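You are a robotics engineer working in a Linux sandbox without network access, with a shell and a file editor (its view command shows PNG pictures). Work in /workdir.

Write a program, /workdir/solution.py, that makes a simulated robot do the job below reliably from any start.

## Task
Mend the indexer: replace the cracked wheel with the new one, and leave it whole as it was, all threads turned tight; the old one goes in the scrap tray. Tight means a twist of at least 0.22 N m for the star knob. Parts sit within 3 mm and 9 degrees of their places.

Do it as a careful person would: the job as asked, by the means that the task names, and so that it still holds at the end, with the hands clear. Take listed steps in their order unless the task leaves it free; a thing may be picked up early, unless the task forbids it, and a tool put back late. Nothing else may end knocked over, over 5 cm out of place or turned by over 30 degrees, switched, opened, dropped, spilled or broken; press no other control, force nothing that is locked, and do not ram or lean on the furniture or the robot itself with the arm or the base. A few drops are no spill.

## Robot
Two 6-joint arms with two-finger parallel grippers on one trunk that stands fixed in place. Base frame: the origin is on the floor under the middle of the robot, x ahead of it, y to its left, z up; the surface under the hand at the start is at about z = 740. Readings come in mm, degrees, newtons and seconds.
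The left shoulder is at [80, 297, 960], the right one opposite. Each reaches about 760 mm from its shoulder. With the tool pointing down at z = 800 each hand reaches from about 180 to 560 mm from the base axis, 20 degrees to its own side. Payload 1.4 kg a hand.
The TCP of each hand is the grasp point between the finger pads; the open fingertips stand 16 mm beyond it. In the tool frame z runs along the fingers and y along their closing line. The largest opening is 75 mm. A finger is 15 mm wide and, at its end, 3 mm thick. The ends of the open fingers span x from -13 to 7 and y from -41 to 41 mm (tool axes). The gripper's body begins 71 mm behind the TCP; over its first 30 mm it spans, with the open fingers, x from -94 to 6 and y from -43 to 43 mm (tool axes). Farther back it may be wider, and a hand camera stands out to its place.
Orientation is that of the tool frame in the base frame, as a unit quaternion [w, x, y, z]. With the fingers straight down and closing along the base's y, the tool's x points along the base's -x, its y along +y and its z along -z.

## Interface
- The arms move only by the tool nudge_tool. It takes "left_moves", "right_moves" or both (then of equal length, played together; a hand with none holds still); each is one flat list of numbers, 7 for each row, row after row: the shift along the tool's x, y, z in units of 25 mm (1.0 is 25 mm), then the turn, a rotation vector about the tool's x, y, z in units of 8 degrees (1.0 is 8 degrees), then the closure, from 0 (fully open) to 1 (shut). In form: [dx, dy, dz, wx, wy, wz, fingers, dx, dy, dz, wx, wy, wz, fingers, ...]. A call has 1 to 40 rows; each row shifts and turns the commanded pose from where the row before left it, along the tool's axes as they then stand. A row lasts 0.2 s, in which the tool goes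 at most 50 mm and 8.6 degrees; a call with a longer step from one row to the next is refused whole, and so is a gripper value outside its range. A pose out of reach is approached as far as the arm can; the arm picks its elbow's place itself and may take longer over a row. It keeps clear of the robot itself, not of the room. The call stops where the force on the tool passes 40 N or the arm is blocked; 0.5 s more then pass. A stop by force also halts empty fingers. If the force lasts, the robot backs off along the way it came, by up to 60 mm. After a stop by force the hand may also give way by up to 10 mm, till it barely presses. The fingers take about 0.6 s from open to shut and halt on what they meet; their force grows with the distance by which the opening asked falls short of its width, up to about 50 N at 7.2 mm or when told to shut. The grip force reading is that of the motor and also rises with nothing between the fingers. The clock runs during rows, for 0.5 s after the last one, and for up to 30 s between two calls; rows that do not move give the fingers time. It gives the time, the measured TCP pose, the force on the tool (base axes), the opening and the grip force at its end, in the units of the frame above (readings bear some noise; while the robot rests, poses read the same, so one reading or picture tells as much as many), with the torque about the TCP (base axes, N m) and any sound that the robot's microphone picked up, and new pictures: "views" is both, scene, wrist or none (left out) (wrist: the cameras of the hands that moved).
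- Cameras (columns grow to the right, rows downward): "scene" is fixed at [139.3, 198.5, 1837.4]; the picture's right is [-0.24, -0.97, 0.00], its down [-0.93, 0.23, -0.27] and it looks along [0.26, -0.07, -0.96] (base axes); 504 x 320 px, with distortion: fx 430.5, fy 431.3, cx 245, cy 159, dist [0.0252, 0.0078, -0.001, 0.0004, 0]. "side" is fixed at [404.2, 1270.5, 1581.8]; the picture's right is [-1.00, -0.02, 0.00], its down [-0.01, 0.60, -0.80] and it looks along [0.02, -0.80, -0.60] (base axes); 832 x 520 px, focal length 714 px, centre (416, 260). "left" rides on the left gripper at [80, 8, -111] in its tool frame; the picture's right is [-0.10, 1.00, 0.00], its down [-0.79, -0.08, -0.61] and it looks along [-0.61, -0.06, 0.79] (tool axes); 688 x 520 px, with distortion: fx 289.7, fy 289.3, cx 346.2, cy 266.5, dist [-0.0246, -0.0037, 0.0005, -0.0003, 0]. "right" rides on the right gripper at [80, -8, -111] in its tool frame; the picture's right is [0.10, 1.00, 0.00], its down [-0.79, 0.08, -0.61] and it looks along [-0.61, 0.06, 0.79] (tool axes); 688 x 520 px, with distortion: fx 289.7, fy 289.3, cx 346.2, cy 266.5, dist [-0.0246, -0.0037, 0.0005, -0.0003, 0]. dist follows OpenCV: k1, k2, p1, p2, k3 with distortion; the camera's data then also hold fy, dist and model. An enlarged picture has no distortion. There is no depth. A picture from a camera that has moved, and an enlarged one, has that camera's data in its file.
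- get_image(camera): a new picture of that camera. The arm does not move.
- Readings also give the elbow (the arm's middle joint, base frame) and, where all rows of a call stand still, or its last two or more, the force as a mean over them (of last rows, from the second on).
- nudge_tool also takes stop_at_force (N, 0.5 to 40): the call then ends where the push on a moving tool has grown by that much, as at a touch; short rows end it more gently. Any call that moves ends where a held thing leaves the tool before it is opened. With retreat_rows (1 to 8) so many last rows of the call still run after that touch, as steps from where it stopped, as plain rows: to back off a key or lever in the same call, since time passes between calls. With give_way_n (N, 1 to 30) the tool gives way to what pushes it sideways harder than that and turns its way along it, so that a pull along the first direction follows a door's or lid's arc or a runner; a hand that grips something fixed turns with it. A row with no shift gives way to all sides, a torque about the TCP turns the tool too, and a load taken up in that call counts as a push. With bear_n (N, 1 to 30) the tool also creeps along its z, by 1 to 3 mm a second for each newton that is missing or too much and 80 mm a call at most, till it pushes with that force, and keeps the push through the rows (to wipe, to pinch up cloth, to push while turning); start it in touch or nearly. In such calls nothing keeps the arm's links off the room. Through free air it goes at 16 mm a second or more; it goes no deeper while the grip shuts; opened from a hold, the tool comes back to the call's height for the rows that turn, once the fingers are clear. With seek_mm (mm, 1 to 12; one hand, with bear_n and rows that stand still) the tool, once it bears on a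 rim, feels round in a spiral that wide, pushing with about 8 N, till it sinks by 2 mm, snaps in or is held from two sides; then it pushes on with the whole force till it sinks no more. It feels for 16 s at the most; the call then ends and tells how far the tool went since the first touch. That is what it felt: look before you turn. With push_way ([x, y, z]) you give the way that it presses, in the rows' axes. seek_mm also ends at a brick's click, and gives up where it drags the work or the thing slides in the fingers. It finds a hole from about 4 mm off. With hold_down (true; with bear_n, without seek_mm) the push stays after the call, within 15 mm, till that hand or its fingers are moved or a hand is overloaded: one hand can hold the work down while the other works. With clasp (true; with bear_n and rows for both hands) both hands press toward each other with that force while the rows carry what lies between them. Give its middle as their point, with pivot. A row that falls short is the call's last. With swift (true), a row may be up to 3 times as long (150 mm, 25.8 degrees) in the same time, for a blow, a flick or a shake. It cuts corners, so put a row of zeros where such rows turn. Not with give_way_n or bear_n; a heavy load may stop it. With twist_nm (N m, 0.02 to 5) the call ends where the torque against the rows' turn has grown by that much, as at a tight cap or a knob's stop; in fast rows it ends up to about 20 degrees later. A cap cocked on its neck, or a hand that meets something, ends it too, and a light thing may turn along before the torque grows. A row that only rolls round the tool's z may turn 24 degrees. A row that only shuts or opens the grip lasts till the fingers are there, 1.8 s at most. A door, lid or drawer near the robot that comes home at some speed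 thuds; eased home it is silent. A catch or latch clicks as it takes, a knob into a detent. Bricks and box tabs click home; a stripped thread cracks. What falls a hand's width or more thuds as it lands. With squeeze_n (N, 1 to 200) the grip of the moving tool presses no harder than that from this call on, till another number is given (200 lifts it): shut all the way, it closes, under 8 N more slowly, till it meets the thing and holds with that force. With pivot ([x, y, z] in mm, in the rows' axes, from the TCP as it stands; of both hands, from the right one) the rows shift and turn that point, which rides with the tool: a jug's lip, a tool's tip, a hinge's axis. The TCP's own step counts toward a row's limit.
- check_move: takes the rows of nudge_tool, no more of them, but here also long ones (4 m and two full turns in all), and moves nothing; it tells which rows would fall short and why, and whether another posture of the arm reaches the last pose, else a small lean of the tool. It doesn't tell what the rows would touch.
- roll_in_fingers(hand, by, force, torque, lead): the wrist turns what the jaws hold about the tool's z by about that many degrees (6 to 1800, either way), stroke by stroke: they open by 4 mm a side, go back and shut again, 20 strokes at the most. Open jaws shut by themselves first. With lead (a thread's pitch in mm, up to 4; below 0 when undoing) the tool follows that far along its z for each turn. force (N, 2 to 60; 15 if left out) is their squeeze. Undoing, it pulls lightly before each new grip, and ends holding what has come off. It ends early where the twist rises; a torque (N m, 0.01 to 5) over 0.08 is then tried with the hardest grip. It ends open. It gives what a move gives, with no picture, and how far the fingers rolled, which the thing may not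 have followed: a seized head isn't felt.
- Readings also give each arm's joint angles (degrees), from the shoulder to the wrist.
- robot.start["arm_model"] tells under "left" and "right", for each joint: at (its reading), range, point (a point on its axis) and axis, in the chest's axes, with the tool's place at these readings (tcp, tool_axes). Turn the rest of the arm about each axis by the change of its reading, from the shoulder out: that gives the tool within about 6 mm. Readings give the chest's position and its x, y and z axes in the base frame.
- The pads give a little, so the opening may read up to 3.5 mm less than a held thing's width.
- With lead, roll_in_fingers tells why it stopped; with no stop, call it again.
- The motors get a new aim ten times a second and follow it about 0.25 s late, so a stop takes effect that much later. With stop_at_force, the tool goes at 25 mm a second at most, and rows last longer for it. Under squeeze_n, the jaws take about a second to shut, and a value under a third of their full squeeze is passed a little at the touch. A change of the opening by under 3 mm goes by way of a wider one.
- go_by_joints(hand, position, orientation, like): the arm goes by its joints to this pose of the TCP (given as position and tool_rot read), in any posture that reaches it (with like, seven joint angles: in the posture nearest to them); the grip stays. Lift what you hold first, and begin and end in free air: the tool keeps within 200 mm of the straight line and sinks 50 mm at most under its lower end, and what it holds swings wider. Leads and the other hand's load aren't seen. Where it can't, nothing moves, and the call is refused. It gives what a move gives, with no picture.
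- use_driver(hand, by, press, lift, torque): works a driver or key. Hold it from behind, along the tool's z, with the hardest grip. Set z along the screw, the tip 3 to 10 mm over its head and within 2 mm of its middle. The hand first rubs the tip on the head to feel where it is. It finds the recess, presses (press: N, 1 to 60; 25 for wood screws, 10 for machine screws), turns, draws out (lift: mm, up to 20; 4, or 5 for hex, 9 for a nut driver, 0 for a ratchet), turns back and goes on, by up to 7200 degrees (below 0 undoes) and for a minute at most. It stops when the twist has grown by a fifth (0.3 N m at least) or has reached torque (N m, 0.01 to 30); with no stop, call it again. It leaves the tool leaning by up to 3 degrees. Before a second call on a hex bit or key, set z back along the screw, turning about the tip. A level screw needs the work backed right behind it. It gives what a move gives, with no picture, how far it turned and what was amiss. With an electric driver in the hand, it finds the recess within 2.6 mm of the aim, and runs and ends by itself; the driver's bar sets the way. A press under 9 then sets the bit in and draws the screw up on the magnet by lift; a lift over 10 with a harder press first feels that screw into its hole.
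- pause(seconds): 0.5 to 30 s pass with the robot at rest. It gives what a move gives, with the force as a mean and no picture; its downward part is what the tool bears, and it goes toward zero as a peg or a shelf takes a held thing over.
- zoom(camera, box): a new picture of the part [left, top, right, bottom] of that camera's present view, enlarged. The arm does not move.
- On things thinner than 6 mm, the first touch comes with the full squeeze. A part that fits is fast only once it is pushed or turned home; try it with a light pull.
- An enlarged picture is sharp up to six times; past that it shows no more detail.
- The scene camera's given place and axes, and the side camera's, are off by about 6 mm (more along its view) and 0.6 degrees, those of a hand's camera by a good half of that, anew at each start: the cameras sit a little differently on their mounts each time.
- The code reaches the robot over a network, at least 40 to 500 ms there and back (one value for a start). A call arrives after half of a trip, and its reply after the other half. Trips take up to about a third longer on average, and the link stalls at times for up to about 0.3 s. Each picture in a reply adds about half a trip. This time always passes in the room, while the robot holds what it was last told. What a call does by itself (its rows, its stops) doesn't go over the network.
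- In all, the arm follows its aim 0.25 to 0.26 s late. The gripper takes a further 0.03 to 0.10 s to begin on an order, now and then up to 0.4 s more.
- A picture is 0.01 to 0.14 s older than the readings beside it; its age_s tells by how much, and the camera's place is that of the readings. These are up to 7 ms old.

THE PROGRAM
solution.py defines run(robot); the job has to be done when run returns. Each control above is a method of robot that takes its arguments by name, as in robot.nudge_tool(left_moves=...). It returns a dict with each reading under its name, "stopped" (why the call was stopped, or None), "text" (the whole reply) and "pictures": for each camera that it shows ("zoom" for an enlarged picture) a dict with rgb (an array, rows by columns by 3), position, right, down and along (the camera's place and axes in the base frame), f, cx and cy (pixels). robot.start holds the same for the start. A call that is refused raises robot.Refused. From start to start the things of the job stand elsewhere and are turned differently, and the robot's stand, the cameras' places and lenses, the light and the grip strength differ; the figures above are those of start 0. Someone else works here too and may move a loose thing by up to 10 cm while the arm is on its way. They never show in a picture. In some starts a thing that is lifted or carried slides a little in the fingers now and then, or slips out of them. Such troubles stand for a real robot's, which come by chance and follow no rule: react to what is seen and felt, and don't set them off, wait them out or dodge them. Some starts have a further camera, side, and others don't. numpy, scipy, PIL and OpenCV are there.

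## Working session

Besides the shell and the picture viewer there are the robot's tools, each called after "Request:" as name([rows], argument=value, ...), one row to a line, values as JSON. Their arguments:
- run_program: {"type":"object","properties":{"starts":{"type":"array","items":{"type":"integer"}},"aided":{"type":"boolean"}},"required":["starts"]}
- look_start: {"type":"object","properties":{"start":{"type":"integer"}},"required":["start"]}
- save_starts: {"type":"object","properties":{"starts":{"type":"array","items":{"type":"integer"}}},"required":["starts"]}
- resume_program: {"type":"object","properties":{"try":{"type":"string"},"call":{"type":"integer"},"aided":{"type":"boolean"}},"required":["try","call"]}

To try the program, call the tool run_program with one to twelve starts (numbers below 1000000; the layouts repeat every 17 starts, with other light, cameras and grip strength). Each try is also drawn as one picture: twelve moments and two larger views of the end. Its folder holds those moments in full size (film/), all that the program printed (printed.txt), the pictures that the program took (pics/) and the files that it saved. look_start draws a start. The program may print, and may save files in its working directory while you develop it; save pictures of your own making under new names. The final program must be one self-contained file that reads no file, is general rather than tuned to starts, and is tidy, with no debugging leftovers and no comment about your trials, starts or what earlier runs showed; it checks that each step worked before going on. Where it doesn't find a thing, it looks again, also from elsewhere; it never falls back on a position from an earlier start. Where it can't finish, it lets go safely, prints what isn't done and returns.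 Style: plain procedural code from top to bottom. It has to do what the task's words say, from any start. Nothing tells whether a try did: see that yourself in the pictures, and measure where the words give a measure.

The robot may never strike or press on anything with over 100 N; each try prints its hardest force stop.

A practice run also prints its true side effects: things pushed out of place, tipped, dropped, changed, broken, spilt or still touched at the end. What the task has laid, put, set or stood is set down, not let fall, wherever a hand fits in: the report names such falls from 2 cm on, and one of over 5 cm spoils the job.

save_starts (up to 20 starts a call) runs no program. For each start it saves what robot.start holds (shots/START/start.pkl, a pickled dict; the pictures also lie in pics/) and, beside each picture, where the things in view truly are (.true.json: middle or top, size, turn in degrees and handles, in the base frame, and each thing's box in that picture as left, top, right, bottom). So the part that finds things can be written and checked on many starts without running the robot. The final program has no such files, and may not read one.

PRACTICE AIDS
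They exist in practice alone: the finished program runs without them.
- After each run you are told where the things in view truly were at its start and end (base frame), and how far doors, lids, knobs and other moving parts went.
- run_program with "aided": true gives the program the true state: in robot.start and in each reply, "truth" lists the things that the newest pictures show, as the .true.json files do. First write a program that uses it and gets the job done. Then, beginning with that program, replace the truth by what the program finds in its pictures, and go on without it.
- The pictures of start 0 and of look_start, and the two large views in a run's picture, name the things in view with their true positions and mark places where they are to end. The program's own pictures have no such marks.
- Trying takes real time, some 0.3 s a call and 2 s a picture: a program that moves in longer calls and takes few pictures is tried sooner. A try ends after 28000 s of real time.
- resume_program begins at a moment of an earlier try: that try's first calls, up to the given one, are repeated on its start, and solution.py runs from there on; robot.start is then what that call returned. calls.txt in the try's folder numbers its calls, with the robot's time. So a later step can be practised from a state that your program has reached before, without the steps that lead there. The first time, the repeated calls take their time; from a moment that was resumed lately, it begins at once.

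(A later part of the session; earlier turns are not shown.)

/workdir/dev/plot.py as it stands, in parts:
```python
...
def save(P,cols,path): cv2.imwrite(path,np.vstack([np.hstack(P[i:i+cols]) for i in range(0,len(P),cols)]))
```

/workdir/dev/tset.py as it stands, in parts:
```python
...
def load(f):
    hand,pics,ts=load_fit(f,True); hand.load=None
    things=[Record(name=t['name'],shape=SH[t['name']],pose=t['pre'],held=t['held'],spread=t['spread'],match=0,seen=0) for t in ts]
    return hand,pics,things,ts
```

Request:
run_program(starts=[100,101,102,103,104,105,106,107,108,109,110,111], aided=false)

```text
start 100: the program ran to its end; ended at 964 s after 592 calls; force stops 0; side effects: none; picture: runs/032_start100/film.png
truly, at the start (base frame, mm): indexer base middle [342.0, 44.0, 806.0], turned -41.0 degrees; new wheel middle [462.0, 282.0, 753.0], turned 167.0 degrees; pocket wheel middle [342.0, 44.0, 830.0], turned -41.0 degrees; timing cam middle [342.0, 44.0, 845.0], turned -41.0 degrees; clamp washer middle [342.0, 44.0, 854.0], turned -41.0 degrees; star knob middle [342.0, 44.0, 867.0], turned -41.0 degrees; cracked wheel middle [342.0, 44.0, 799.0], turned -41.0 degrees; scrap tray top [414.0, -280.0, 744.0], turned -70.0 degrees; scrap tray middle [414.0, -280.0, 754.0], turned -70.0 degrees; spares tray middle [461.0, 310.0, 745.0], turned -102.0 degrees
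truly, at the end (base frame, mm): indexer base middle [342.0, 44.0, 806.0], turned -41.0 degrees; new wheel middle [343.0, 44.0, 799.0], turned 49.0 degrees; pocket wheel middle [342.0, 44.0, 830.0], turned -44.0 degrees; timing cam middle [342.0, 44.0, 844.0], turned -46.0 degrees; clamp washer middle [343.0, 44.0, 853.0], turned 113.0 degrees; star knob middle [342.0, 44.0, 867.0], turned 157.0 degrees; cracked wheel middle [420.0, -280.0, 753.0], turned 180.0 degrees; scrap tray top [414.0, -280.0, 744.0], turned -70.0 degrees; scrap tray middle [414.0, -280.0, 754.0], turned -70.0 degrees; spares tray middle [461.0, 310.0, 745.0], turned -102.0 degrees
Trouble: the washer slipped out of the left hand
The indexer is mended.

start 101: the program ran to its end; ended at 1022 s after 601 calls; force stops 0; side effects: none; picture: runs/032_start101/film.png
truly, at the start (base frame, mm): indexer base middle [390.0, 54.0, 806.0], turned -122.0 degrees; new wheel middle [498.0, 310.0, 753.0], turned -52.0 degrees; pocket wheel middle [390.0, 54.0, 830.0], turned -122.0 degrees; timing cam middle [390.0, 54.0, 845.0], turned -122.0 degrees; clamp washer middle [390.0, 54.0, 854.0], turned -122.0 degrees; star knob middle [390.0, 54.0, 867.0], turned -122.0 degrees; cracked wheel middle [390.0, 54.0, 799.0], turned -122.0 degrees; scrap tray top [474.0, -224.0, 744.0], turned -57.0 degrees; scrap tray middle [474.0, -224.0, 754.0], turned -57.0 degrees; spares tray middle [511.0, 331.0, 745.0], turned -94.0 degrees
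truly, at the end (base frame, mm): indexer base middle [390.0, 54.0, 806.0], turned -122.0 degrees; new wheel middle [390.0, 54.0, 799.0], turned 147.0 degrees; pocket wheel middle [390.0, 54.0, 830.0], turned 55.0 degrees; timing cam middle [390.0, 54.0, 844.0], turned -128.0 degrees; clamp washer middle [390.0, 55.0, 853.0], turned 140.0 degrees; star knob middle [390.0, 54.0, 867.0], turned 103.0 degrees; cracked wheel middle [480.0, -226.0, 753.0], turned 105.0 degrees; scrap tray top [474.0, -224.0, 744.0], turned -57.0 degrees; spares tray middle [511.0, 331.0, 745.0], turned -94.0 degrees; scrap tray middle [474.0, -224.0, 754.0], turned -57.0 degrees
Trouble: the pocket wheel is not where it was
The indexer is mended.

start 102: the program ran to its end; ended at 1059 s after 565 calls; force stops 0; side effects: none; picture: runs/032_start102/film.png
truly, at the start (base frame, mm): indexer base middle [424.0, 162.0, 806.0], turned -104.0 degrees; new wheel middle [401.0, 530.0, 753.0], turned -135.0 degrees; pocket wheel middle [424.0, 162.0, 830.0], turned -104.0 degrees; timing cam middle [424.0, 162.0, 845.0], turned -104.0 degrees; clamp washer middle [424.0, 162.0, 854.0], turned -104.0 degrees; star knob middle [424.0, 162.0, 867.0], turned -104.0 degrees; cracked wheel middle [424.0, 162.0, 799.0], turned -104.0 degrees; scrap tray top [449.0, -80.0, 744.0], turned -88.0 degrees; scrap tray middle [449.0, -80.0, 754.0], turned -88.0 degrees; spares tray middle [426.0, 502.0, 745.0], turned -100.0 degrees
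truly, at the end (base frame, mm): indexer base middle [424.0, 162.0, 806.0], turned -104.0 degrees; new wheel middle [424.0, 163.0, 799.0], turned 166.0 degrees; pocket wheel middle [424.0, 162.0, 830.0], turned -107.0 degrees; timing cam middle [424.0, 162.0, 844.0], turned -110.0 degrees; clamp washer middle [424.0, 163.0, 853.0], turned -113.0 degrees; star knob middle [424.0, 162.0, 867.0], turned 107.0 degrees; cracked wheel middle [456.0, -86.0, 753.0], turned -135.0 degrees; scrap tray top [449.0, -80.0, 744.0], turned -88.0 degrees; spares tray middle [426.0, 502.0, 745.0], turned -100.0 degrees; scrap tray middle [449.0, -80.0, 754.0], turned -88.0 degrees
The indexer is mended.

start 103: the program ran to its end; ended at 1233 s after 579 calls; force stops 0; side effects: none; picture: runs/032_start103/film.png
truly, at the start (base frame, mm): indexer base middle [349.0, 62.0, 806.0], turned -91.0 degrees; new wheel middle [366.0, 245.0, 749.0], turned 39.0 degrees; pocket wheel middle [349.0, 62.0, 830.0], turned -91.0 degrees; timing cam middle [349.0, 62.0, 845.0], turned -91.0 degrees; clamp washer middle [349.0, 62.0, 854.0], turned -91.0 degrees; star knob middle [349.0, 62.0, 867.0], turned -91.0 degrees; cracked wheel middle [349.0, 62.0, 799.0], turned -91.0 degrees; scrap tray top [399.0, -201.0, 744.0], turned -87.0 degrees; scrap tray middle [399.0, -201.0, 754.0], turned -87.0 degrees; spares tray middle [368.0, 413.0, 745.0], turned -82.0 degrees
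truly, at the end (base frame, mm): indexer base middle [349.0, 62.0, 806.0], turned -91.0 degrees; new wheel middle [349.0, 62.0, 799.0], turned -91.0 degrees; pocket wheel middle [349.0, 62.0, 830.0], turned -94.0 degrees; timing cam middle [349.0, 62.0, 844.0], turned -96.0 degrees; clamp washer middle [349.0, 62.0, 853.0], turned -129.0 degrees; star knob middle [349.0, 62.0, 867.0], turned 125.0 degrees; cracked wheel middle [396.0, -212.0, 753.0], turned 120.0 degrees; scrap tray top [399.0, -201.0, 744.0], turned -87.0 degrees; spares tray middle [368.0, 413.0, 745.0], turned -82.0 degrees; scrap tray middle [399.0, -201.0, 754.0], turned -87.0 degrees
Trouble: the pocket wheel is not where it was
The indexer is mended.

start 104: the program ran to its end; ended at 994 s after 576 calls; force stops 0; side effects: none; picture: runs/032_start104/film.png
truly, at the start (base frame, mm): indexer base middle [361.0, 176.0, 806.0], turned -61.0 degrees; new wheel middle [400.0, 571.0, 753.0], turned 19.0 degrees; pocket wheel middle [361.0, 176.0, 830.0], turned -61.0 degrees; timing cam middle [361.0, 176.0, 845.0], turned -61.0 degrees; clamp washer middle [361.0, 176.0, 854.0], turned -61.0 degrees; star knob middle [361.0, 176.0, 867.0], turned -61.0 degrees; cracked wheel middle [361.0, 176.0, 799.0], turned -61.0 degrees; scrap tray top [387.0, -55.0, 744.0], turned -95.0 degrees; scrap tray middle [387.0, -55.0, 754.0], turned -95.0 degrees; spares tray middle [400.0, 550.0, 745.0], turned -121.0 degrees; indexer leaflet middle [707.0, 193.0, 873.0], turned -107.0 degrees
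truly, at the end (base frame, mm): indexer base middle [361.0, 176.0, 806.0], turned -61.0 degrees; new wheel middle [361.0, 176.0, 799.0], turned -62.0 degrees; pocket wheel middle [361.0, 176.0, 830.0], turned -64.0 degrees; timing cam middle [361.0, 176.0, 844.0], turned -67.0 degrees; clamp washer middle [361.0, 176.0, 853.0], turned -10.0 degrees; star knob middle [361.0, 176.0, 867.0], turned 149.0 degrees; cracked wheel middle [391.0, -57.0, 753.0], turned 44.0 degrees; scrap tray top [387.0, -55.0, 744.0], turned -95.0 degrees; spares tray middle [400.0, 550.0, 745.0], turned -121.0 degrees; scrap tray middle [387.0, -55.0, 754.0], turned -95.0 degrees
The indexer is mended.

start 105: the program ran to its end; ended at 938 s after 592 calls; force stops 0; side effects: none; picture: runs/032_start105/film.png
truly, at the start (base frame, mm): indexer base middle [459.0, 99.0, 806.0], turned -127.0 degrees; new wheel middle [515.0, 463.0, 753.0], turned -54.0 degrees; pocket wheel middle [459.0, 99.0, 830.0], turned -127.0 degrees; timing cam middle [459.0, 99.0, 845.0], turned -127.0 degrees; clamp washer middle [459.0, 99.0, 854.0], turned -127.0 degrees; star knob middle [459.0, 99.0, 867.0], turned -127.0 degrees; cracked wheel middle [459.0, 99.0, 799.0], turned -127.0 degrees; scrap tray top [467.0, -145.0, 744.0], turned -86.0 degrees; scrap tray middle [467.0, -145.0, 754.0], turned -86.0 degrees
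truly, at the end (base frame, mm): indexer base middle [459.0, 99.0, 806.0], turned -127.0 degrees; new wheel middle [459.0, 99.0, 799.0], turned 53.0 degrees; pocket wheel middle [459.0, 99.0, 830.0], turned -131.0 degrees; timing cam middle [459.0, 99.0, 844.0], turned -133.0 degrees; clamp washer middle [458.0, 99.0, 853.0], turned 156.0 degrees; star knob middle [459.0, 99.0, 867.0], turned -177.0 degrees; cracked wheel middle [469.0, -153.0, 753.0], turned -164.0 degrees; scrap tray top [467.0, -146.0, 744.0], turned -86.0 degrees; spares tray middle [539.0, 470.0, 745.0], turned -81.0 degrees; scrap tray middle [467.0, -146.0, 754.0], turned -86.0 degrees
The indexer is mended.

start 106: the program ran to its end; ended at 1037 s after 585 calls; force stops 0; side effects: none; picture: runs/032_start106/film.png
truly, at the start (base frame, mm): indexer base middle [416.0, 225.0, 806.0], turned -105.0 degrees; new wheel middle [386.0, 460.0, 753.0], turned 32.0 degrees; pocket wheel middle [416.0, 225.0, 830.0], turned -105.0 degrees; timing cam middle [416.0, 225.0, 845.0], turned -105.0 degrees; clamp washer middle [416.0, 225.0, 854.0], turned -105.0 degrees; star knob middle [416.0, 225.0, 867.0], turned -105.0 degrees; cracked wheel middle [416.0, 225.0, 799.0], turned -105.0 degrees; scrap tray top [358.0, -46.0, 744.0], turned -97.0 degrees; scrap tray middle [358.0, -46.0, 754.0], turned -97.0 degrees; spares tray middle [380.0, 487.0, 745.0], turned -61.0 degrees
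truly, at the end (base frame, mm): indexer base middle [416.0, 225.0, 806.0], turned -105.0 degrees; new wheel middle [416.0, 225.0, 799.0], turned 165.0 degrees; pocket wheel middle [416.0, 225.0, 830.0], turned -108.0 degrees; timing cam middle [416.0, 225.0, 844.0], turned -110.0 degrees; clamp washer middle [415.0, 225.0, 853.0], turned -143.0 degrees; star knob middle [416.0, 225.0, 867.0], turned 110.0 degrees; cracked wheel middle [353.0, -35.0, 753.0], turned -135.0 degrees; scrap tray top [358.0, -46.0, 744.0], turned -97.0 degrees; spares tray middle [380.0, 487.0, 745.0], turned -61.0 degrees; scrap tray middle [358.0, -46.0, 754.0], turned -97.0 degrees
The indexer is mended.

start 107: the program ran to its end; ended at 1124 s after 571 calls; force stops 0; side effects: none; picture: runs/032_start107/film.png
truly, at the start (base frame, mm): indexer base middle [336.0, 207.0, 806.0], turned -62.0 degrees; new wheel middle [418.0, 411.0, 753.0], turned -136.0 degrees; pocket wheel middle [336.0, 207.0, 830.0], turned -62.0 degrees; timing cam middle [336.0, 207.0, 845.0], turned -62.0 degrees; clamp washer middle [336.0, 207.0, 854.0], turned -62.0 degrees; star knob middle [336.0, 207.0, 867.0], turned -62.0 degrees; cracked wheel middle [336.0, 207.0, 799.0], turned -62.0 degrees; scrap tray top [396.0, -123.0, 744.0], turned -57.0 degrees; scrap tray middle [396.0, -123.0, 754.0], turned -57.0 degrees; spares tray middle [407.0, 429.0, 745.0], turned -92.0 degrees
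truly, at the end (base frame, mm): indexer base middle [336.0, 207.0, 806.0], turned -62.0 degrees; new wheel middle [336.0, 207.0, 799.0], turned 117.0 degrees; pocket wheel middle [336.0, 207.0, 830.0], turned -66.0 degrees; timing cam middle [336.0, 207.0, 844.0], turned 112.0 degrees; clamp washer middle [335.0, 207.0, 853.0], turned -70.0 degrees; star knob middle [336.0, 207.0, 867.0], turned 135.0 degrees; cracked wheel middle [384.0, -106.0, 753.0], turned -151.0 degrees; scrap tray top [396.0, -123.0, 744.0], turned -57.0 degrees; spares tray middle [407.0, 429.0, 745.0], turned -92.0 degrees; scrap tray middle [396.0, -123.0, 754.0], turned -57.0 degrees
Trouble: the timing cam is not where it was
The indexer is mended.

start 108: the program ran to its end; ended at 1342 s after 698 calls; force stops 0; side effects: none; picture: runs/032_start108/film.png
truly, at the start (base frame, mm): indexer base middle [373.0, 224.0, 806.0], turned -75.0 degrees; new wheel middle [385.0, 447.0, 753.0], turned 80.0 degrees; pocket wheel middle [373.0, 224.0, 830.0], turned -75.0 degrees; timing cam middle [373.0, 224.0, 845.0], turned -75.0 degrees; clamp washer middle [373.0, 224.0, 854.0], turned -75.0 degrees; star knob middle [373.0, 224.0, 867.0], turned -75.0 degrees; cracked wheel middle [373.0, 224.0, 799.0], turned -75.0 degrees; scrap tray top [336.0, -22.0, 744.0], turned -89.0 degrees; scrap tray middle [336.0, -22.0, 754.0], turned -89.0 degrees; spares tray middle [387.0, 474.0, 745.0], turned -107.0 degrees; indexer leaflet middle [656.0, 170.0, 873.0], turned -98.0 degrees
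truly, at the end (base frame, mm): indexer base middle [373.0, 224.0, 806.0], turned -75.0 degrees; new wheel middle [373.0, 223.0, 799.0], turned 15.0 degrees; pocket wheel middle [373.0, 223.0, 830.0], turned -75.0 degrees; timing cam middle [373.0, 223.0, 845.0], turned -75.0 degrees; clamp washer middle [372.0, 223.0, 854.0], turned 116.0 degrees; star knob middle [210.0, 376.0, 750.0], turned -90.0 degrees; cracked wheel middle [339.0, -23.0, 753.0], turned -1.0 degrees; scrap tray top [336.0, -22.0, 744.0], turned -89.0 degrees; spares tray middle [387.0, 474.0, 745.0], turned -107.0 degrees; indexer leaflet middle [656.0, 170.0, 873.0], turned -98.0 degrees; scrap tray middle [336.0, -22.0, 754.0], turned -89.0 degrees
Trouble: the washer slipped out of the left hand
Trouble: the star knob is not where it was
Trouble: the star knob is not where it was
Trouble: the star knob is not where it was
Trouble: the star knob is not where it was
Trouble: the star knob is not where it was
Trouble: the star knob is not where it was
Trouble: the star knob is not where it was
Trouble: the star knob is not where it was
Trouble: the star knob is not where it was
Trouble: the star knob is not where it was
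Trouble: the star knob is not where it was
Trouble: the star knob is not where it was
Trouble: the star knob is not where it was
Trouble: the star knob is not where it was
Trouble: the star knob is not where it was
Trouble: the star knob is not where it was
Trouble: the star knob is not where it was
Trouble: the star knob is not where it was
Trouble: the star knob is not where it was
Trouble: the star knob is not where it was
Trouble: the star knob is not where it was
Trouble: the star knob is not where it was
Trouble: the star knob is not where it was
Trouble: the star knob is not where it was
Trouble: the star knob is not where it was
Trouble: the star knob is not where it was
Trouble: the star knob is not where it was
Trouble: the star knob is not where it was
Trouble: the star knob is not where it was
Not done: the star knob is not on the shaft

start 109: the program ran to its end; ended at 1039 s after 574 calls; force stops 0; side effects: none; picture: runs/032_start109/film.png
truly, at the start (base frame, mm): indexer base middle [382.0, 173.0, 806.0], turned -67.0 degrees; new wheel middle [513.0, 410.0, 753.0], turned -85.0 degrees; pocket wheel middle [382.0, 173.0, 830.0], turned -67.0 degrees; timing cam middle [382.0, 173.0, 845.0], turned -67.0 degrees; clamp washer middle [382.0, 173.0, 854.0], turned -67.0 degrees; star knob middle [382.0, 173.0, 867.0], turned -67.0 degrees; cracked wheel middle [382.0, 173.0, 799.0], turned -67.0 degrees; scrap tray top [453.0, -140.0, 744.0], turned -83.0 degrees; scrap tray middle [453.0, -140.0, 754.0], turned -83.0 degrees; spares tray middle [505.0, 409.0, 745.0], turned -85.0 degrees
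truly, at the end (base frame, mm): indexer base middle [382.0, 173.0, 806.0], turned -67.0 degrees; new wheel middle [382.0, 174.0, 799.0], turned -157.0 degrees; pocket wheel middle [382.0, 173.0, 830.0], turned -70.0 degrees; timing cam middle [382.0, 173.0, 844.0], turned -72.0 degrees; clamp washer middle [382.0, 174.0, 853.0], turned -99.0 degrees; star knob middle [382.0, 173.0, 867.0], turned 140.0 degrees; cracked wheel middle [451.0, -142.0, 753.0], turned -106.0 degrees; scrap tray top [453.0, -140.0, 744.0], turned -83.0 degrees; spares tray middle [505.0, 409.0, 745.0], turned -85.0 degrees; scrap tray middle [453.0, -140.0, 754.0], turned -83.0 degrees
The indexer is mended.

start 110: the program ran to its end; ended at 1016 s after 617 calls; force stops 0; side effects: none; picture: runs/032_start110/film.png
truly, at the start (base frame, mm): indexer base middle [481.0, 110.0, 806.0], turned -124.0 degrees; new wheel middle [571.0, 470.0, 753.0], turned -77.0 degrees; pocket wheel middle [481.0, 110.0, 830.0], turned -124.0 degrees; timing cam middle [481.0, 110.0, 845.0], turned -124.0 degrees; clamp washer middle [481.0, 110.0, 854.0], turned -124.0 degrees; star knob middle [481.0, 110.0, 867.0], turned -124.0 degrees; cracked wheel middle [481.0, 110.0, 799.0], turned -124.0 degrees; scrap tray top [550.0, -134.0, 744.0], turned -73.0 degrees; scrap tray middle [550.0, -134.0, 754.0], turned -73.0 degrees
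truly, at the end (base frame, mm): indexer base middle [480.0, 111.0, 806.0], turned -124.0 degrees; new wheel middle [481.0, 111.0, 799.0], turned -124.0 degrees; pocket wheel middle [480.0, 111.0, 830.0], turned -127.0 degrees; timing cam middle [480.0, 111.0, 844.0], turned -129.0 degrees; clamp washer middle [481.0, 111.0, 853.0], turned -10.0 degrees; star knob middle [480.0, 111.0, 867.0], turned 56.0 degrees; cracked wheel middle [554.0, -135.0, 753.0], turned -15.0 degrees; scrap tray top [550.0, -134.0, 744.0], turned -73.0 degrees; spares tray middle [572.0, 478.0, 745.0], turned -55.0 degrees; scrap tray middle [550.0, -134.0, 754.0], turned -73.0 degrees
Trouble: the cracked wheel is not where it was
The indexer is mended.

start 111: the program ran to its end; ended at 1054 s after 588 calls; force stops 0; side effects: none; picture: runs/032_start111/film.png
truly, at the start (base frame, mm): indexer base middle [310.0, 81.0, 806.0], turned -41.0 degrees; new wheel middle [418.0, 410.0, 753.0], turned -78.0 degrees; pocket wheel middle [310.0, 81.0, 830.0], turned -41.0 degrees; timing cam middle [310.0, 81.0, 845.0], turned -41.0 degrees; clamp washer middle [310.0, 81.0, 854.0], turned -41.0 degrees; star knob middle [310.0, 81.0, 867.0], turned -41.0 degrees; cracked wheel middle [310.0, 81.0, 799.0], turned -41.0 degrees; scrap tray top [361.0, -150.0, 744.0], turned -98.0 degrees; scrap tray middle [361.0, -150.0, 754.0], turned -98.0 degrees; spares tray middle [410.0, 408.0, 745.0], turned -78.0 degrees
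truly, at the end (base frame, mm): indexer base middle [310.0, 81.0, 806.0], turned -41.0 degrees; new wheel middle [310.0, 81.0, 799.0], turned 138.0 degrees; pocket wheel middle [310.0, 81.0, 830.0], turned 135.0 degrees; timing cam middle [310.0, 81.0, 844.0], turned -47.0 degrees; clamp washer middle [310.0, 81.0, 853.0], turned -70.0 degrees; star knob middle [310.0, 81.0, 867.0], turned 167.0 degrees; cracked wheel middle [367.0, -154.0, 753.0], turned 178.0 degrees; scrap tray top [361.0, -150.0, 744.0], turned -98.0 degrees; spares tray middle [410.0, 408.0, 745.0], turned -78.0 degrees; scrap tray middle [361.0, -150.0, 754.0], turned -98.0 degrees
Trouble: the pocket wheel is not where it was
The indexer is mended.
```

```bash
cd /workdir; cp solution.py dev/old/solution_032.py; d=runs/032_start108; ls $d $d/pics | head -30; ls $d/pics | wc -l; tail -5 $d/calls.txt | cut -c1-200
```

```text
runs/032_start108:
calls.txt
film
film.png
pics
printed.txt
solution.py

runs/032_start108/pics:
000_left.json
000_left.png
000_right.json
000_right.png
000_scene.json
000_scene.png
000_side.json
000_side.png
005_zoom.json
005_zoom.png
006_left.json
006_left.png
009_left.json
009_left.png
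012_left.json
012_left.png
015_left.json
015_left.png
018_left.json
018_left.png
021_left.json
670
694 1333.8 s nudge_tool
695 1334.7 s nudge_tool
696 1335.1 s zoom
697 1340.2 s nudge_tool
698 1342.3 s nudge_tool
```

View /workdir/runs/032_start108/film.png

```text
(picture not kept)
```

```bash
cd /workdir; d=runs/032_start108; sed -n 660,690p $d/calls.txt | cut -c1-100 | paste - - - ; ls $d/pics | grep png | tail -14; cat dev/off.py | head -60
```

```text
660 1258.9 s zoom	661 1264.9 s nudge_tool	662 1266.0 s nudge_tool
663 1270.4 s nudge_tool	664 1270.8 s zoom	665 1273.3 s nudge_tool
666 1274.2 s nudge_tool	667 1276.6 s nudge_tool	668 1277.5 s nudge_tool
669 1277.9 s zoom	670 1283.5 s nudge_tool	671 1284.6 s nudge_tool
672 1289.5 s nudge_tool	673 1289.9 s zoom	674 1292.4 s nudge_tool
675 1293.3 s nudge_tool	676 1295.8 s nudge_tool	677 1296.7 s nudge_tool
678 1297.1 s zoom	679 1302.2 s nudge_tool	680 1303.3 s nudge_tool
681 1308.8 s nudge_tool	682 1309.2 s zoom	683 1311.5 s nudge_tool
684 1312.5 s nudge_tool	685 1314.9 s nudge_tool	686 1315.8 s nudge_tool
687 1316.2 s zoom	688 1321.1 s nudge_tool	689 1322.2 s nudge_tool
690 1327.3 s nudge_tool		
732_left.png
733_zoom.png
737_left.png
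738_zoom.png
740_left.png
741_left.png
742_zoom.png
746_left.png
747_zoom.png
749_left.png
750_left.png
751_zoom.png
755_left.png
756_zoom.png
# offline helpers
import sys,glob,pickle,io
exec(''.join(open(f).read() for f in sorted(glob.glob('/workdir/src/[a-z]_*.py'))))
np.set_printoptions(precision=2,suppress=True,linewidth=220)
from PIL import Image
def load_fit(path,before=False):
    d=pickle.load(open(path,'rb')); hand=Record(**{'hue':None,**d['hand']}); hand.reply=d['reading']
    if before: hand.calibration=d['cal0']; hand.doubt=d['doubt0']
    pics=[prepared(hand,{**p,'rgb':cv2.imdecode(p['png'],1)}) for p in d['pictures']]
    return hand,pics,d['things']
def overlay(hand,picture,things,scale=1):
    im=cv2.resize(picture['rgb'],None,fx=scale,fy=scale,interpolation=cv2.INTER_CUBIC); poses=in_camera(hand,things)
    for k in range(len(things)):
        e=visible_edges(picture,things,poses,k)
        if len(e)<4: continue
        uv,n=pixels_and_normals(picture,poses[k],e); d,g=nearest_edge(picture,uv,n,3)
        for q,a,b in zip(uv,d,g): cv2.circle(im,tuple(int(t) for t in np.round(((q+.5)*scale-.5)*8)),8,(0,255,0) if abs(a)<1.2 and b>2.5 else (255,0,0),-1,cv2.LINE_AA,3)
    return im
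def mont(ims,cols,path='/tmp/m.jpg'):
    h=max(i.shape[0] for i in ims); w=max(i.shape[1] for i in ims); W=np.zeros((h*((len(ims)+cols-1)//cols),w*cols,3),np.uint8)
    for i,im in enumerate(ims): W[(i//cols)*h:][:im.shape[0],(i%cols)*w:][:,:im.shape[1]]=im
    Image.fromarray(W).save(path,quality=90)
def p6(T): return np.r_[T[:3,3],yaw_of(T),tilt_of(T)]
def load_snap(path):
    d=pickle.load(open(path,'rb')); hand,pics,_=load_fit(path); return hand,pics[0],d.get('truth')
def tpose(t): return upright(t['centre'][0],t['centre'][1],t['foot_top_z'][0],t['yaw'])
```

```bash
cd /workdir; cat dev/hooks.py
```

```text
# ======== development hooks
import pickle, time as _time, sys as _sys, traceback as _tb, io as _io
from PIL import Image as _Image
np.set_printoptions(precision=2,suppress=True,linewidth=220)
_TR={}; _B=[None]; _fit=fit; _N=[0]; _R=[None]; KEEP_PKL=True
def log(*a):
    with open('log.txt','a') as f: print(*a,file=f)
def _overlay(hand,picture,things):
    im=picture['rgb'].copy(); poses=in_camera(hand,things)
    for k in range(len(things)):
        e=visible_edges(picture,things,poses,k)
        if len(e)<4: continue
        uv,n=pixels_and_normals(picture,poses[k],e); d,g=nearest_edge(picture,uv,n,3)
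        for q,a,b in zip(uv,d,g): cv2.circle(im,tuple(int(t) for t in np.round(q*8)),8,(0,255,0) if abs(a)<1.2 and b>2.5 else (255,0,0),-1,cv2.LINE_AA,3)
    cs,_=cv2.findContours(picture['covered'],cv2.RETR_LIST,cv2.CHAIN_APPROX_SIMPLE); cv2.drawContours(im,cs,-1,(255,255,0),1)
    return im
def _who():
    f=_sys._getframe(2); out=[]
    while f and len(out)<4:
        n=f.f_code.co_name
        if n in('keep_trying','run'): break
        if n not in('send','follow','_follow','g','<listcomp>','wrapped'): out.append(n)
        f=f.f_back
    return '<'.join(out)
def _err(hand,t):
    n={'washer':'clamp washer','spacer':'wheel spacer','indexer':'indexer base'}.get(getattr(t,'name',0),getattr(t,'name',0))
    if n not in _TR or 'indexer base' not in _TR or _TR[n][0]<hand.robot.n-2 or _B[0].base.pose is None: return ''
    T=_TR[n][1]; P=placed(hand,t)
    if n!='indexer base': P=tpose(_TR['indexer base'][1])@inv(_B[0].base.pose)@P
    return f"ERR {(carry(P,[0,0,t.shape.height/2])-T['centre']).round(1)} {wrap(yaw_of(P)-T['yaw'],t.shape.period) if t.shape.period else 0:.1f} true tilt {T['tilt']}"
def fit(hand,pictures,things,*a,**k):
    pre=[t.pose for t in things]; cal0=hand.calibration.copy(); d0=hand.doubt; T0=tool_pose(hand)
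    _fit(hand,pictures,things,*a,**k); _N[0]+=1; t0=things[0]
    log(f'  fit{_N[0]} {_who()} dT',difference(tool_pose(hand),T0),' '.join(f'{getattr(t,"name","fingers")[:5]}:{t.match:.2f}/{t.seen}' for t in things if t.seen or t is t0),p6(placed(hand,t0)),*(['in',t0.pose[:3,3]] if t0.held else []),_err(hand,t0))
    _Image.fromarray(np.hstack([cv2.resize(_overlay(hand,p,things),(688,520)) for p in pictures])).save(f'fit{_N[0]:03d}.jpg',quality=80)
    if KEEP_PKL: pickle.dump(dict(hand={k:v for k,v in vars(hand).items() if k not in('robot','reply','load')},cal0=cal0,doubt0=d0,reading={k:v for k,v in hand.reply.items() if k!='pictures'},
        pictures=[{**{k:v for k,v in p.items() if k not in('tones','covered','rgb','tints')},'png':cv2.imencode('.jpg',p['rgb'],[1,97,cv2.IMWRITE_JPEG_SAMPLING_FACTOR,cv2.IMWRITE_JPEG_SAMPLING_FACTOR_444])[1]} for p in pictures],
        things=[dict(name=getattr(t,'name','fingers'),pre=p,pose=t.pose,held=t.held,spread=t.spread,match=t.match) for t,p in zip(things,pre)]),open(f'fit{_N[0]:03d}.pkl','wb'))
def p6(T): return np.r_[T[:3,3],yaw_of(T),tilt_of(T)]
def truth(r): return {t['name']:t for t in r['truth'] if 'centre' in t}
def tpose(t): return upright(t['centre'][0],t['centre'][1],t['foot_top_z'][0],t['yaw'])
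def extra(r): return [l for l in r['text'].split('\n') if l.strip() and not l.startswith(('left_','right_','chest','time_s','left joints','right joints'))]
_send=send
def send(hand,aims,**o):
    try: return _send(hand,aims,**o)
    finally:
        r=hand.reply;h=hand.name;T=tool_pose(hand)
        if 'views' not in o: log(f'c{hand.robot.n} t={r["time_s"]} {h[0]} {_who()}',T[:3,3].round(1),f'yaw {facing(T):.0f} lean {180-tilt_of(T):.1f} F',r[h+'_ft_force'],'Tz',r[h+'_ft_torque'][2],'gap',hand.gap,r['stopped'] or '',*[x for x in extra(r) if not r['stopped'] or r['stopped'] not in x])
_sightings=sightings
def sightings(hand,picture,thing,level,near,span):
    f=_sightings(hand,picture,thing,level,near,span); log('  sightings',thing.name,level,*[f'{s:.2f}@{p[:2,3].round()}' for s,p in f]); return f
MOST_CALLS=[850]
class _Enough(Exception): pass
class Counted:
    def __init__(s,robot,n=0): s._r=robot; s.n=n; s.start=robot.start; s.Refused=robot.Refused
    def __getattr__(s,k):
        f=getattr(s._r,k)
        def g(**kw):
            s.n+=1
            if s.n>MOST_CALLS[0]: raise _Enough()
            r=f(**kw)
            if r.get('truth') and r.get('pictures'): _TR.update({t['name']:(s.n,t) for t in r['truth'] if 'centre' in t})
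            return r
        return g
_CONST=['Record','BASE','WHEEL','SPACER','CAM','WASHER','KNOB','TRAY','WHEEL_BACK','KNOB_BACK','PURPLE','RED','GREEN','BRASS','TAN','WHITE','GREY','BLACK']
class _P(pickle.Pickler):
    def persistent_id(s,o):
        if isinstance(o,Counted): return 'robot'
        for c in _CONST:
            if o is globals()[c]: return c
def save_state(bench,k):
    R=bench.left.robot
    with open(f'state{k}.pkl','wb') as f: _P(f).dump((R.n,_N[0],R.start,bench))
    log('STATE',k,'call',R.n)
def load_state(robot,path):
    R=Counted(robot)
    class U(pickle.Unpickler):
        def persistent_load(s,i): return R if i=='robot' else globals()[i]
    R.n,_N[0],R.start,bench=U(open(path,'rb')).load()
    for h in (bench.left,bench.right): vars(h).setdefault('refused',[])
    return bench
def snap(tag,hand,picture,**more):
    pickle.dump(dict(hand={k:v for k,v in vars(hand).items() if k not in('robot','reply','load')},reading={k:v for k,v in hand.reply.items() if k!='pictures'},things=[],
        pictures=[{**{k:v for k,v in picture.items() if k not in('tones','covered','rgb','tints')},'png':cv2.imencode('.png',picture['rgb'])[1]}],**more),open(f'{tag}.pkl','wb'))
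_Tinit=Trouble.__init__
def _ti(s,*a): log('TROUBLE',*a); Exception.__init__(s,*a)
Trouble.__init__=_ti
_next=next_step; _K=[0]; MOST_STEPS=45; SETBACKS=4; STOP=[lambda bench,step:False]
def next_step(bench):
    _B[0]=bench; save_state(bench,_K[0]); _K[0]+=1; step=_next(bench)
    log('=====',step.func.__name__,*[a.name for a in step.args[1:]],'cpu',round(_time.process_time()))
    if STOP[0](bench,step): bench.tight=True; return lambda:print('stopped early')
    return step
_run=run
def run(robot):
    try: _run(Counted(robot))
    except _Enough: print('CALL BUDGET USED UP')
DROPS=[0,0.0]; _rng=np.random.default_rng(int(_time.time()*1e6)%2**31); _send2=send
def send(hand,aims,**o):
    who=_who()
    if hand.load and DROPS[0] and len(aims)>4 and not o and who.startswith(('travel','move<rise','move<set_down')) and tool_pose(hand)[2,3]>(CLEAR-30 if who.startswith('move<set') else 0) and _rng.random()<DROPS[1]*(1 if who.startswith('travel') else 0.35):
        k=int(_rng.integers(1,len(aims)-1)); part=hand.load; DROPS[0]-=1
        _send2(hand,aims[:k]); hand.closure=1-(part.shape.width+10)/75
        _send2(hand,aims[k:k+4]); hand.closure=1.0
        try: _send2(hand,[hand.aim])
        finally:
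            _time.sleep(2); r=hand.robot.get_image(camera='scene'); n={'washer':'clamp washer','spacer':'wheel spacer'}.get(part.name,part.name); T=truth(r)
            log('DROP',part.name,who,'tcp off shaft',round(off_shaft(_B[0],tool_pose(hand))),*(['in base',carry(inv(tpose(T['indexer base'])),T[n]['centre']).round(),'tilt',T[n]['tilt']] if n in T and 'indexer base' in T else ['unseen']))
    return _send2(hand,aims,**o)
_pause=take_reading
def take_reading(hand,reply):
    if _sys._getframe(1).f_code.co_name=='turn_down': log('   pause T',reply[hand.name+'_ft_torque'])
    return _pause(hand,reply)
_follow=follow
def follow(hand,path,free=True,**o):
    j0,a0,f0=hand.joints,hand.aim,hand.friction; r=_follow(hand,path,free,**o)
    with open('follow.txt','a') as f: print(hand.robot.n,hand.name[0],int(free),len(path),*np.round(np.r_[j0,a0,f0,path[-1],hand.joints,hand.aim],3),file=f)
    return r
```

```bash
cd /workdir; d=runs/032_start108/pics; python3 - <<'E'
from PIL import Image
import numpy as np, json
d='runs/032_start108/pics/'
fs=['740_left','741_left','742_zoom','746_left','747_zoom','749_left']
ims=[np.array(Image.open(d+f+'.png').convert('RGB').resize((516,390))) for f in fs]
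Image.fromarray(np.vstack([np.hstack(ims[:3]),np.hstack(ims[3:])])).save('/tmp/m.jpg',quality=90)
for f in fs:
    j=json.load(open(d+f+'.json')); print(f,j['position'],j['along'])
E
```

```text
740_left [131.1, 383.2, 1022.7] [0.5982, -0.0462, -0.8001]
741_left [131.2, 383.3, 1023.1] [0.5993, -0.0458, -0.7993]
742_zoom [131.3, 383.3, 1023.1] [0.5994, -0.0458, -0.7992]
746_left [131.2, 383.4, 911.8] [0.5989, -0.0476, -0.7994]
747_zoom [131.2, 383.4, 911.7] [0.5988, -0.0477, -0.7995]
749_left [132.2, 383.8, 1023.5] [0.5995, -0.0464, -0.799]
```

View /tmp/m.jpg

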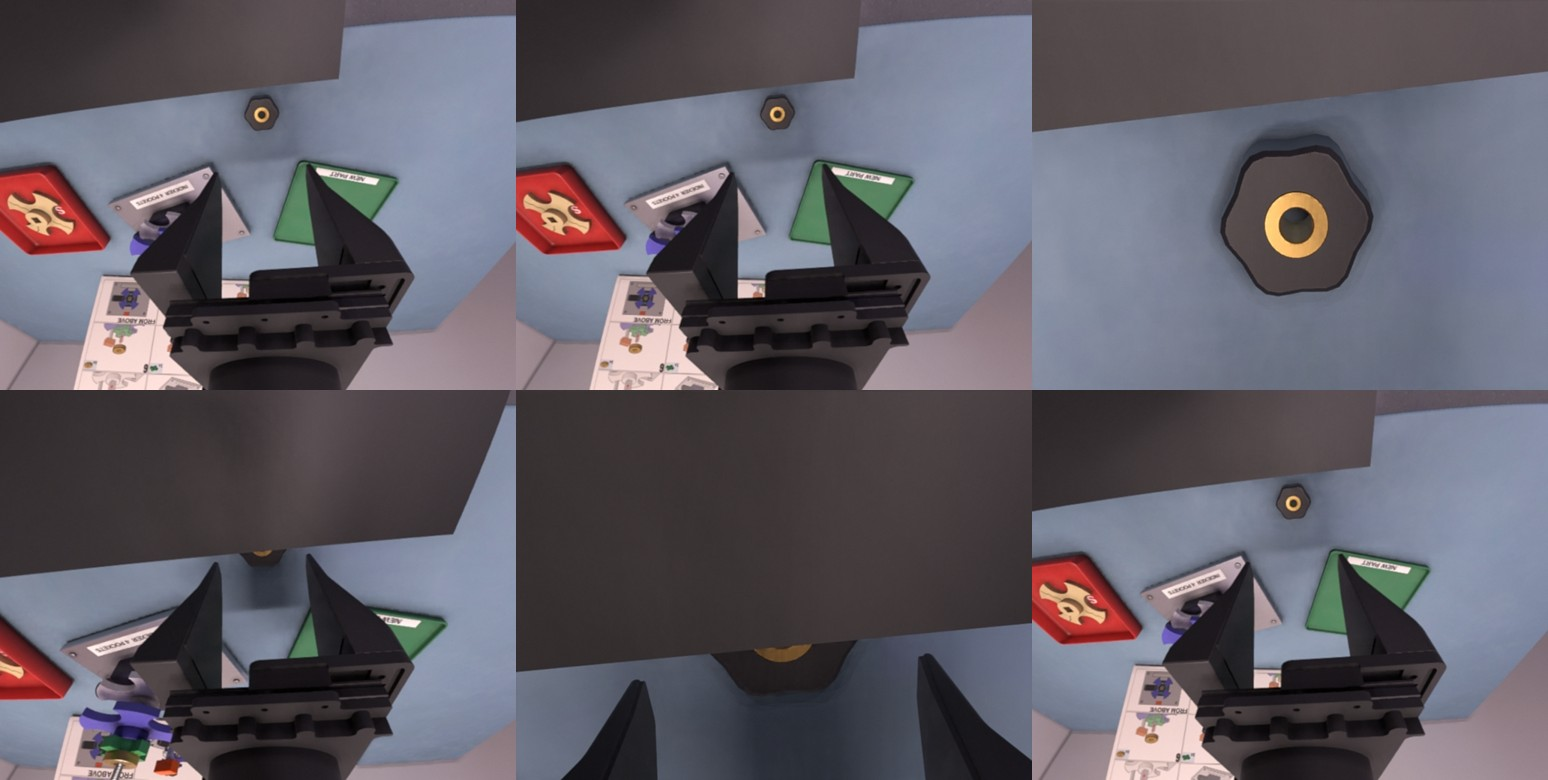

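```bash
cd /workdir; python3 - <<'E'
import json,numpy as np,cv2
from PIL import Image
d='runs/032_start108/pics/'
def ray(f,u,v):
    j=json.load(open(d+f+'.json'))
    K=np.array([[j['f'],0,j['cx']],[0,j.get('fy',j['f']),j['cy']],[0,0,1]])
    x,y=cv2.undistortPoints(np.array([[[u,v]]],float),K,np.array(j['dist']))[0,0]
    r=np.array(j['right'])*x+np.array(j['down'])*y+np.array(j['along'])
    return np.array(j['position']),r/np.linalg.norm(r)
def tri(a,b):
    (p,r),(q,s)=a,b
    t=np.linalg.lstsq(np.c_[r,-s],q-p,rcond=None)[0]
    return p+r*t[0],q+s*t[1]
k=688/516
print('corner',tri(ray('740_left',339*k,78*k),ray('746_left',455*k,144*k)))
print('knob',tri(ray('740_left',262*k,115*k),ray('746_left',262*k,158*k)))
p,r=ray('740_left',262*k,115*k); print(p+r*(759-p[2])/r[2])
for z in (760,800,820,840,850,860):
    print(z,[ (lambda p,r:(p+r*(z-p[2])/r[2])[:2].round())(*ray(f,u*k,v*k)) for f,u,v in (('740_left',339,78),('746_left',455,144),('740_left',0,122),('746_left',0,187))])
E
ls runs/032_start108/film
```

```text
corner (array([156.30078837, 435.39794246, 856.97448196]), array([157.86788773, 434.55007899, 856.94573207]))
knob (array([201.38615599, 380.72530579, 767.87489895]), array([201.30736447, 379.6894131 , 767.8632265 ]))
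[203.83404095 380.63911859 759.        ]
760 [array([171., 466.]), array([205., 525.]), array([181.,  57.]), array([211., 150.])]
800 [array([165., 453.]), array([186., 488.]), array([173., 107.]), array([190., 212.])]
820 [array([162., 447.]), array([176., 469.]), array([169., 131.]), array([180., 242.])]
840 [array([159., 441.]), array([166., 450.]), array([166., 156.]), array([169., 273.])]
850 [array([157., 438.]), array([161., 441.]), array([164., 169.]), array([164., 288.])]
860 [array([156., 434.]), array([156., 432.]), array([162., 181.]), array([159., 304.])]
00_0s.png
01_40s.png
02_93s.png
03_134s.png
04_219s.png
05_307s.png
06_482s.png
07_666s.png
08_834s.png
09_976s.png
10_1207s.png
11_1342s.png
```

View /workdir/start0/pics/000_side.png

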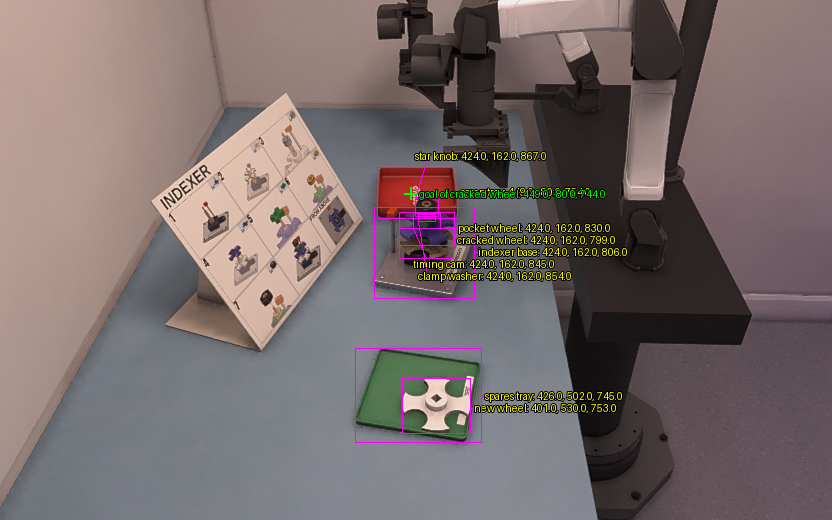

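```bash
cd /workdir; python3 - <<'E'
import json,numpy as np,cv2
j=json.load(open('start0/pics/000_side.json'))
def ray(u,v):
    r=np.array(j['right'])*(u-j['cx'])/j['f']+np.array(j['down'])*(v-j['cy'])/j['f']+np.array(j['along'])
    return np.array(j['position']),r
def at(u,v,k,val):
    p,r=ray(u,v); return (p+r*(val-p[k])/r[k]).round()
for z in (840,850,860): print(z,at(591,312,2,z),at(751,316,2,z),at(535,85,2,z),at(632,86,2,z))
print(at(591,345,1,430),at(591,312,1,430))
print('table edge',at(597,510,2,740),at(521,108,2,740))
E
ls shots | wc -l; cat dev/tset.py | head -40
```

```text
840 [151. 421. 840.] [-97. 425. 840.] [ 145. -448.  840.] [-100. -448.  840.]
850 [154. 433. 850.] [-90. 436. 850.] [ 148. -425.  850.] [ -93. -425.  850.]
860 [158. 444. 860.] [-83. 447. 860.] [ 152. -402.  860.] [ -86. -402.  860.]
[143. 430. 777.] [153. 430. 848.]
table edge [177. 707. 740.] [ 164. -527.  740.]
37
exec(open('/workdir/dev/off.py').read())
import re,time
SH={'cracked wheel':WHEEL,'new wheel':WHEEL,'pocket wheel':WHEEL,'spacer':SPACER,'timing cam':CAM,'washer':WASHER,'star knob':KNOB,'indexer':BASE}
def cases(pat='runs/024_*'):
    out=[]
    for d in sorted(glob.glob('/workdir/'+pat)):
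        L=open(d+'/log.txt').readlines(); prev=None
        for i,l in enumerate(L):
            m=re.match(r'\s+fit(\d+) look<(\w+).*ERR \[(.*?)\] (\S+) true tilt (\d+)',l)
            if not m or ' in [' in l: continue
            f=f'{d}/fit{int(m[1]):03d}.pkl'; e=np.array(m[3].split(),float); out.append((f,m[2],e,int(m[5]),L[i-1].lstrip().startswith('fit')))
    return out
def load(f):
    hand,pics,ts=load_fit(f,True); hand.load=None
    things=[Record(name=t['name'],shape=SH[t['name']],pose=t['pre'],held=t['held'],spread=t['spread'],match=0,seen=0) for t in ts]
    return hand,pics,things,ts
```

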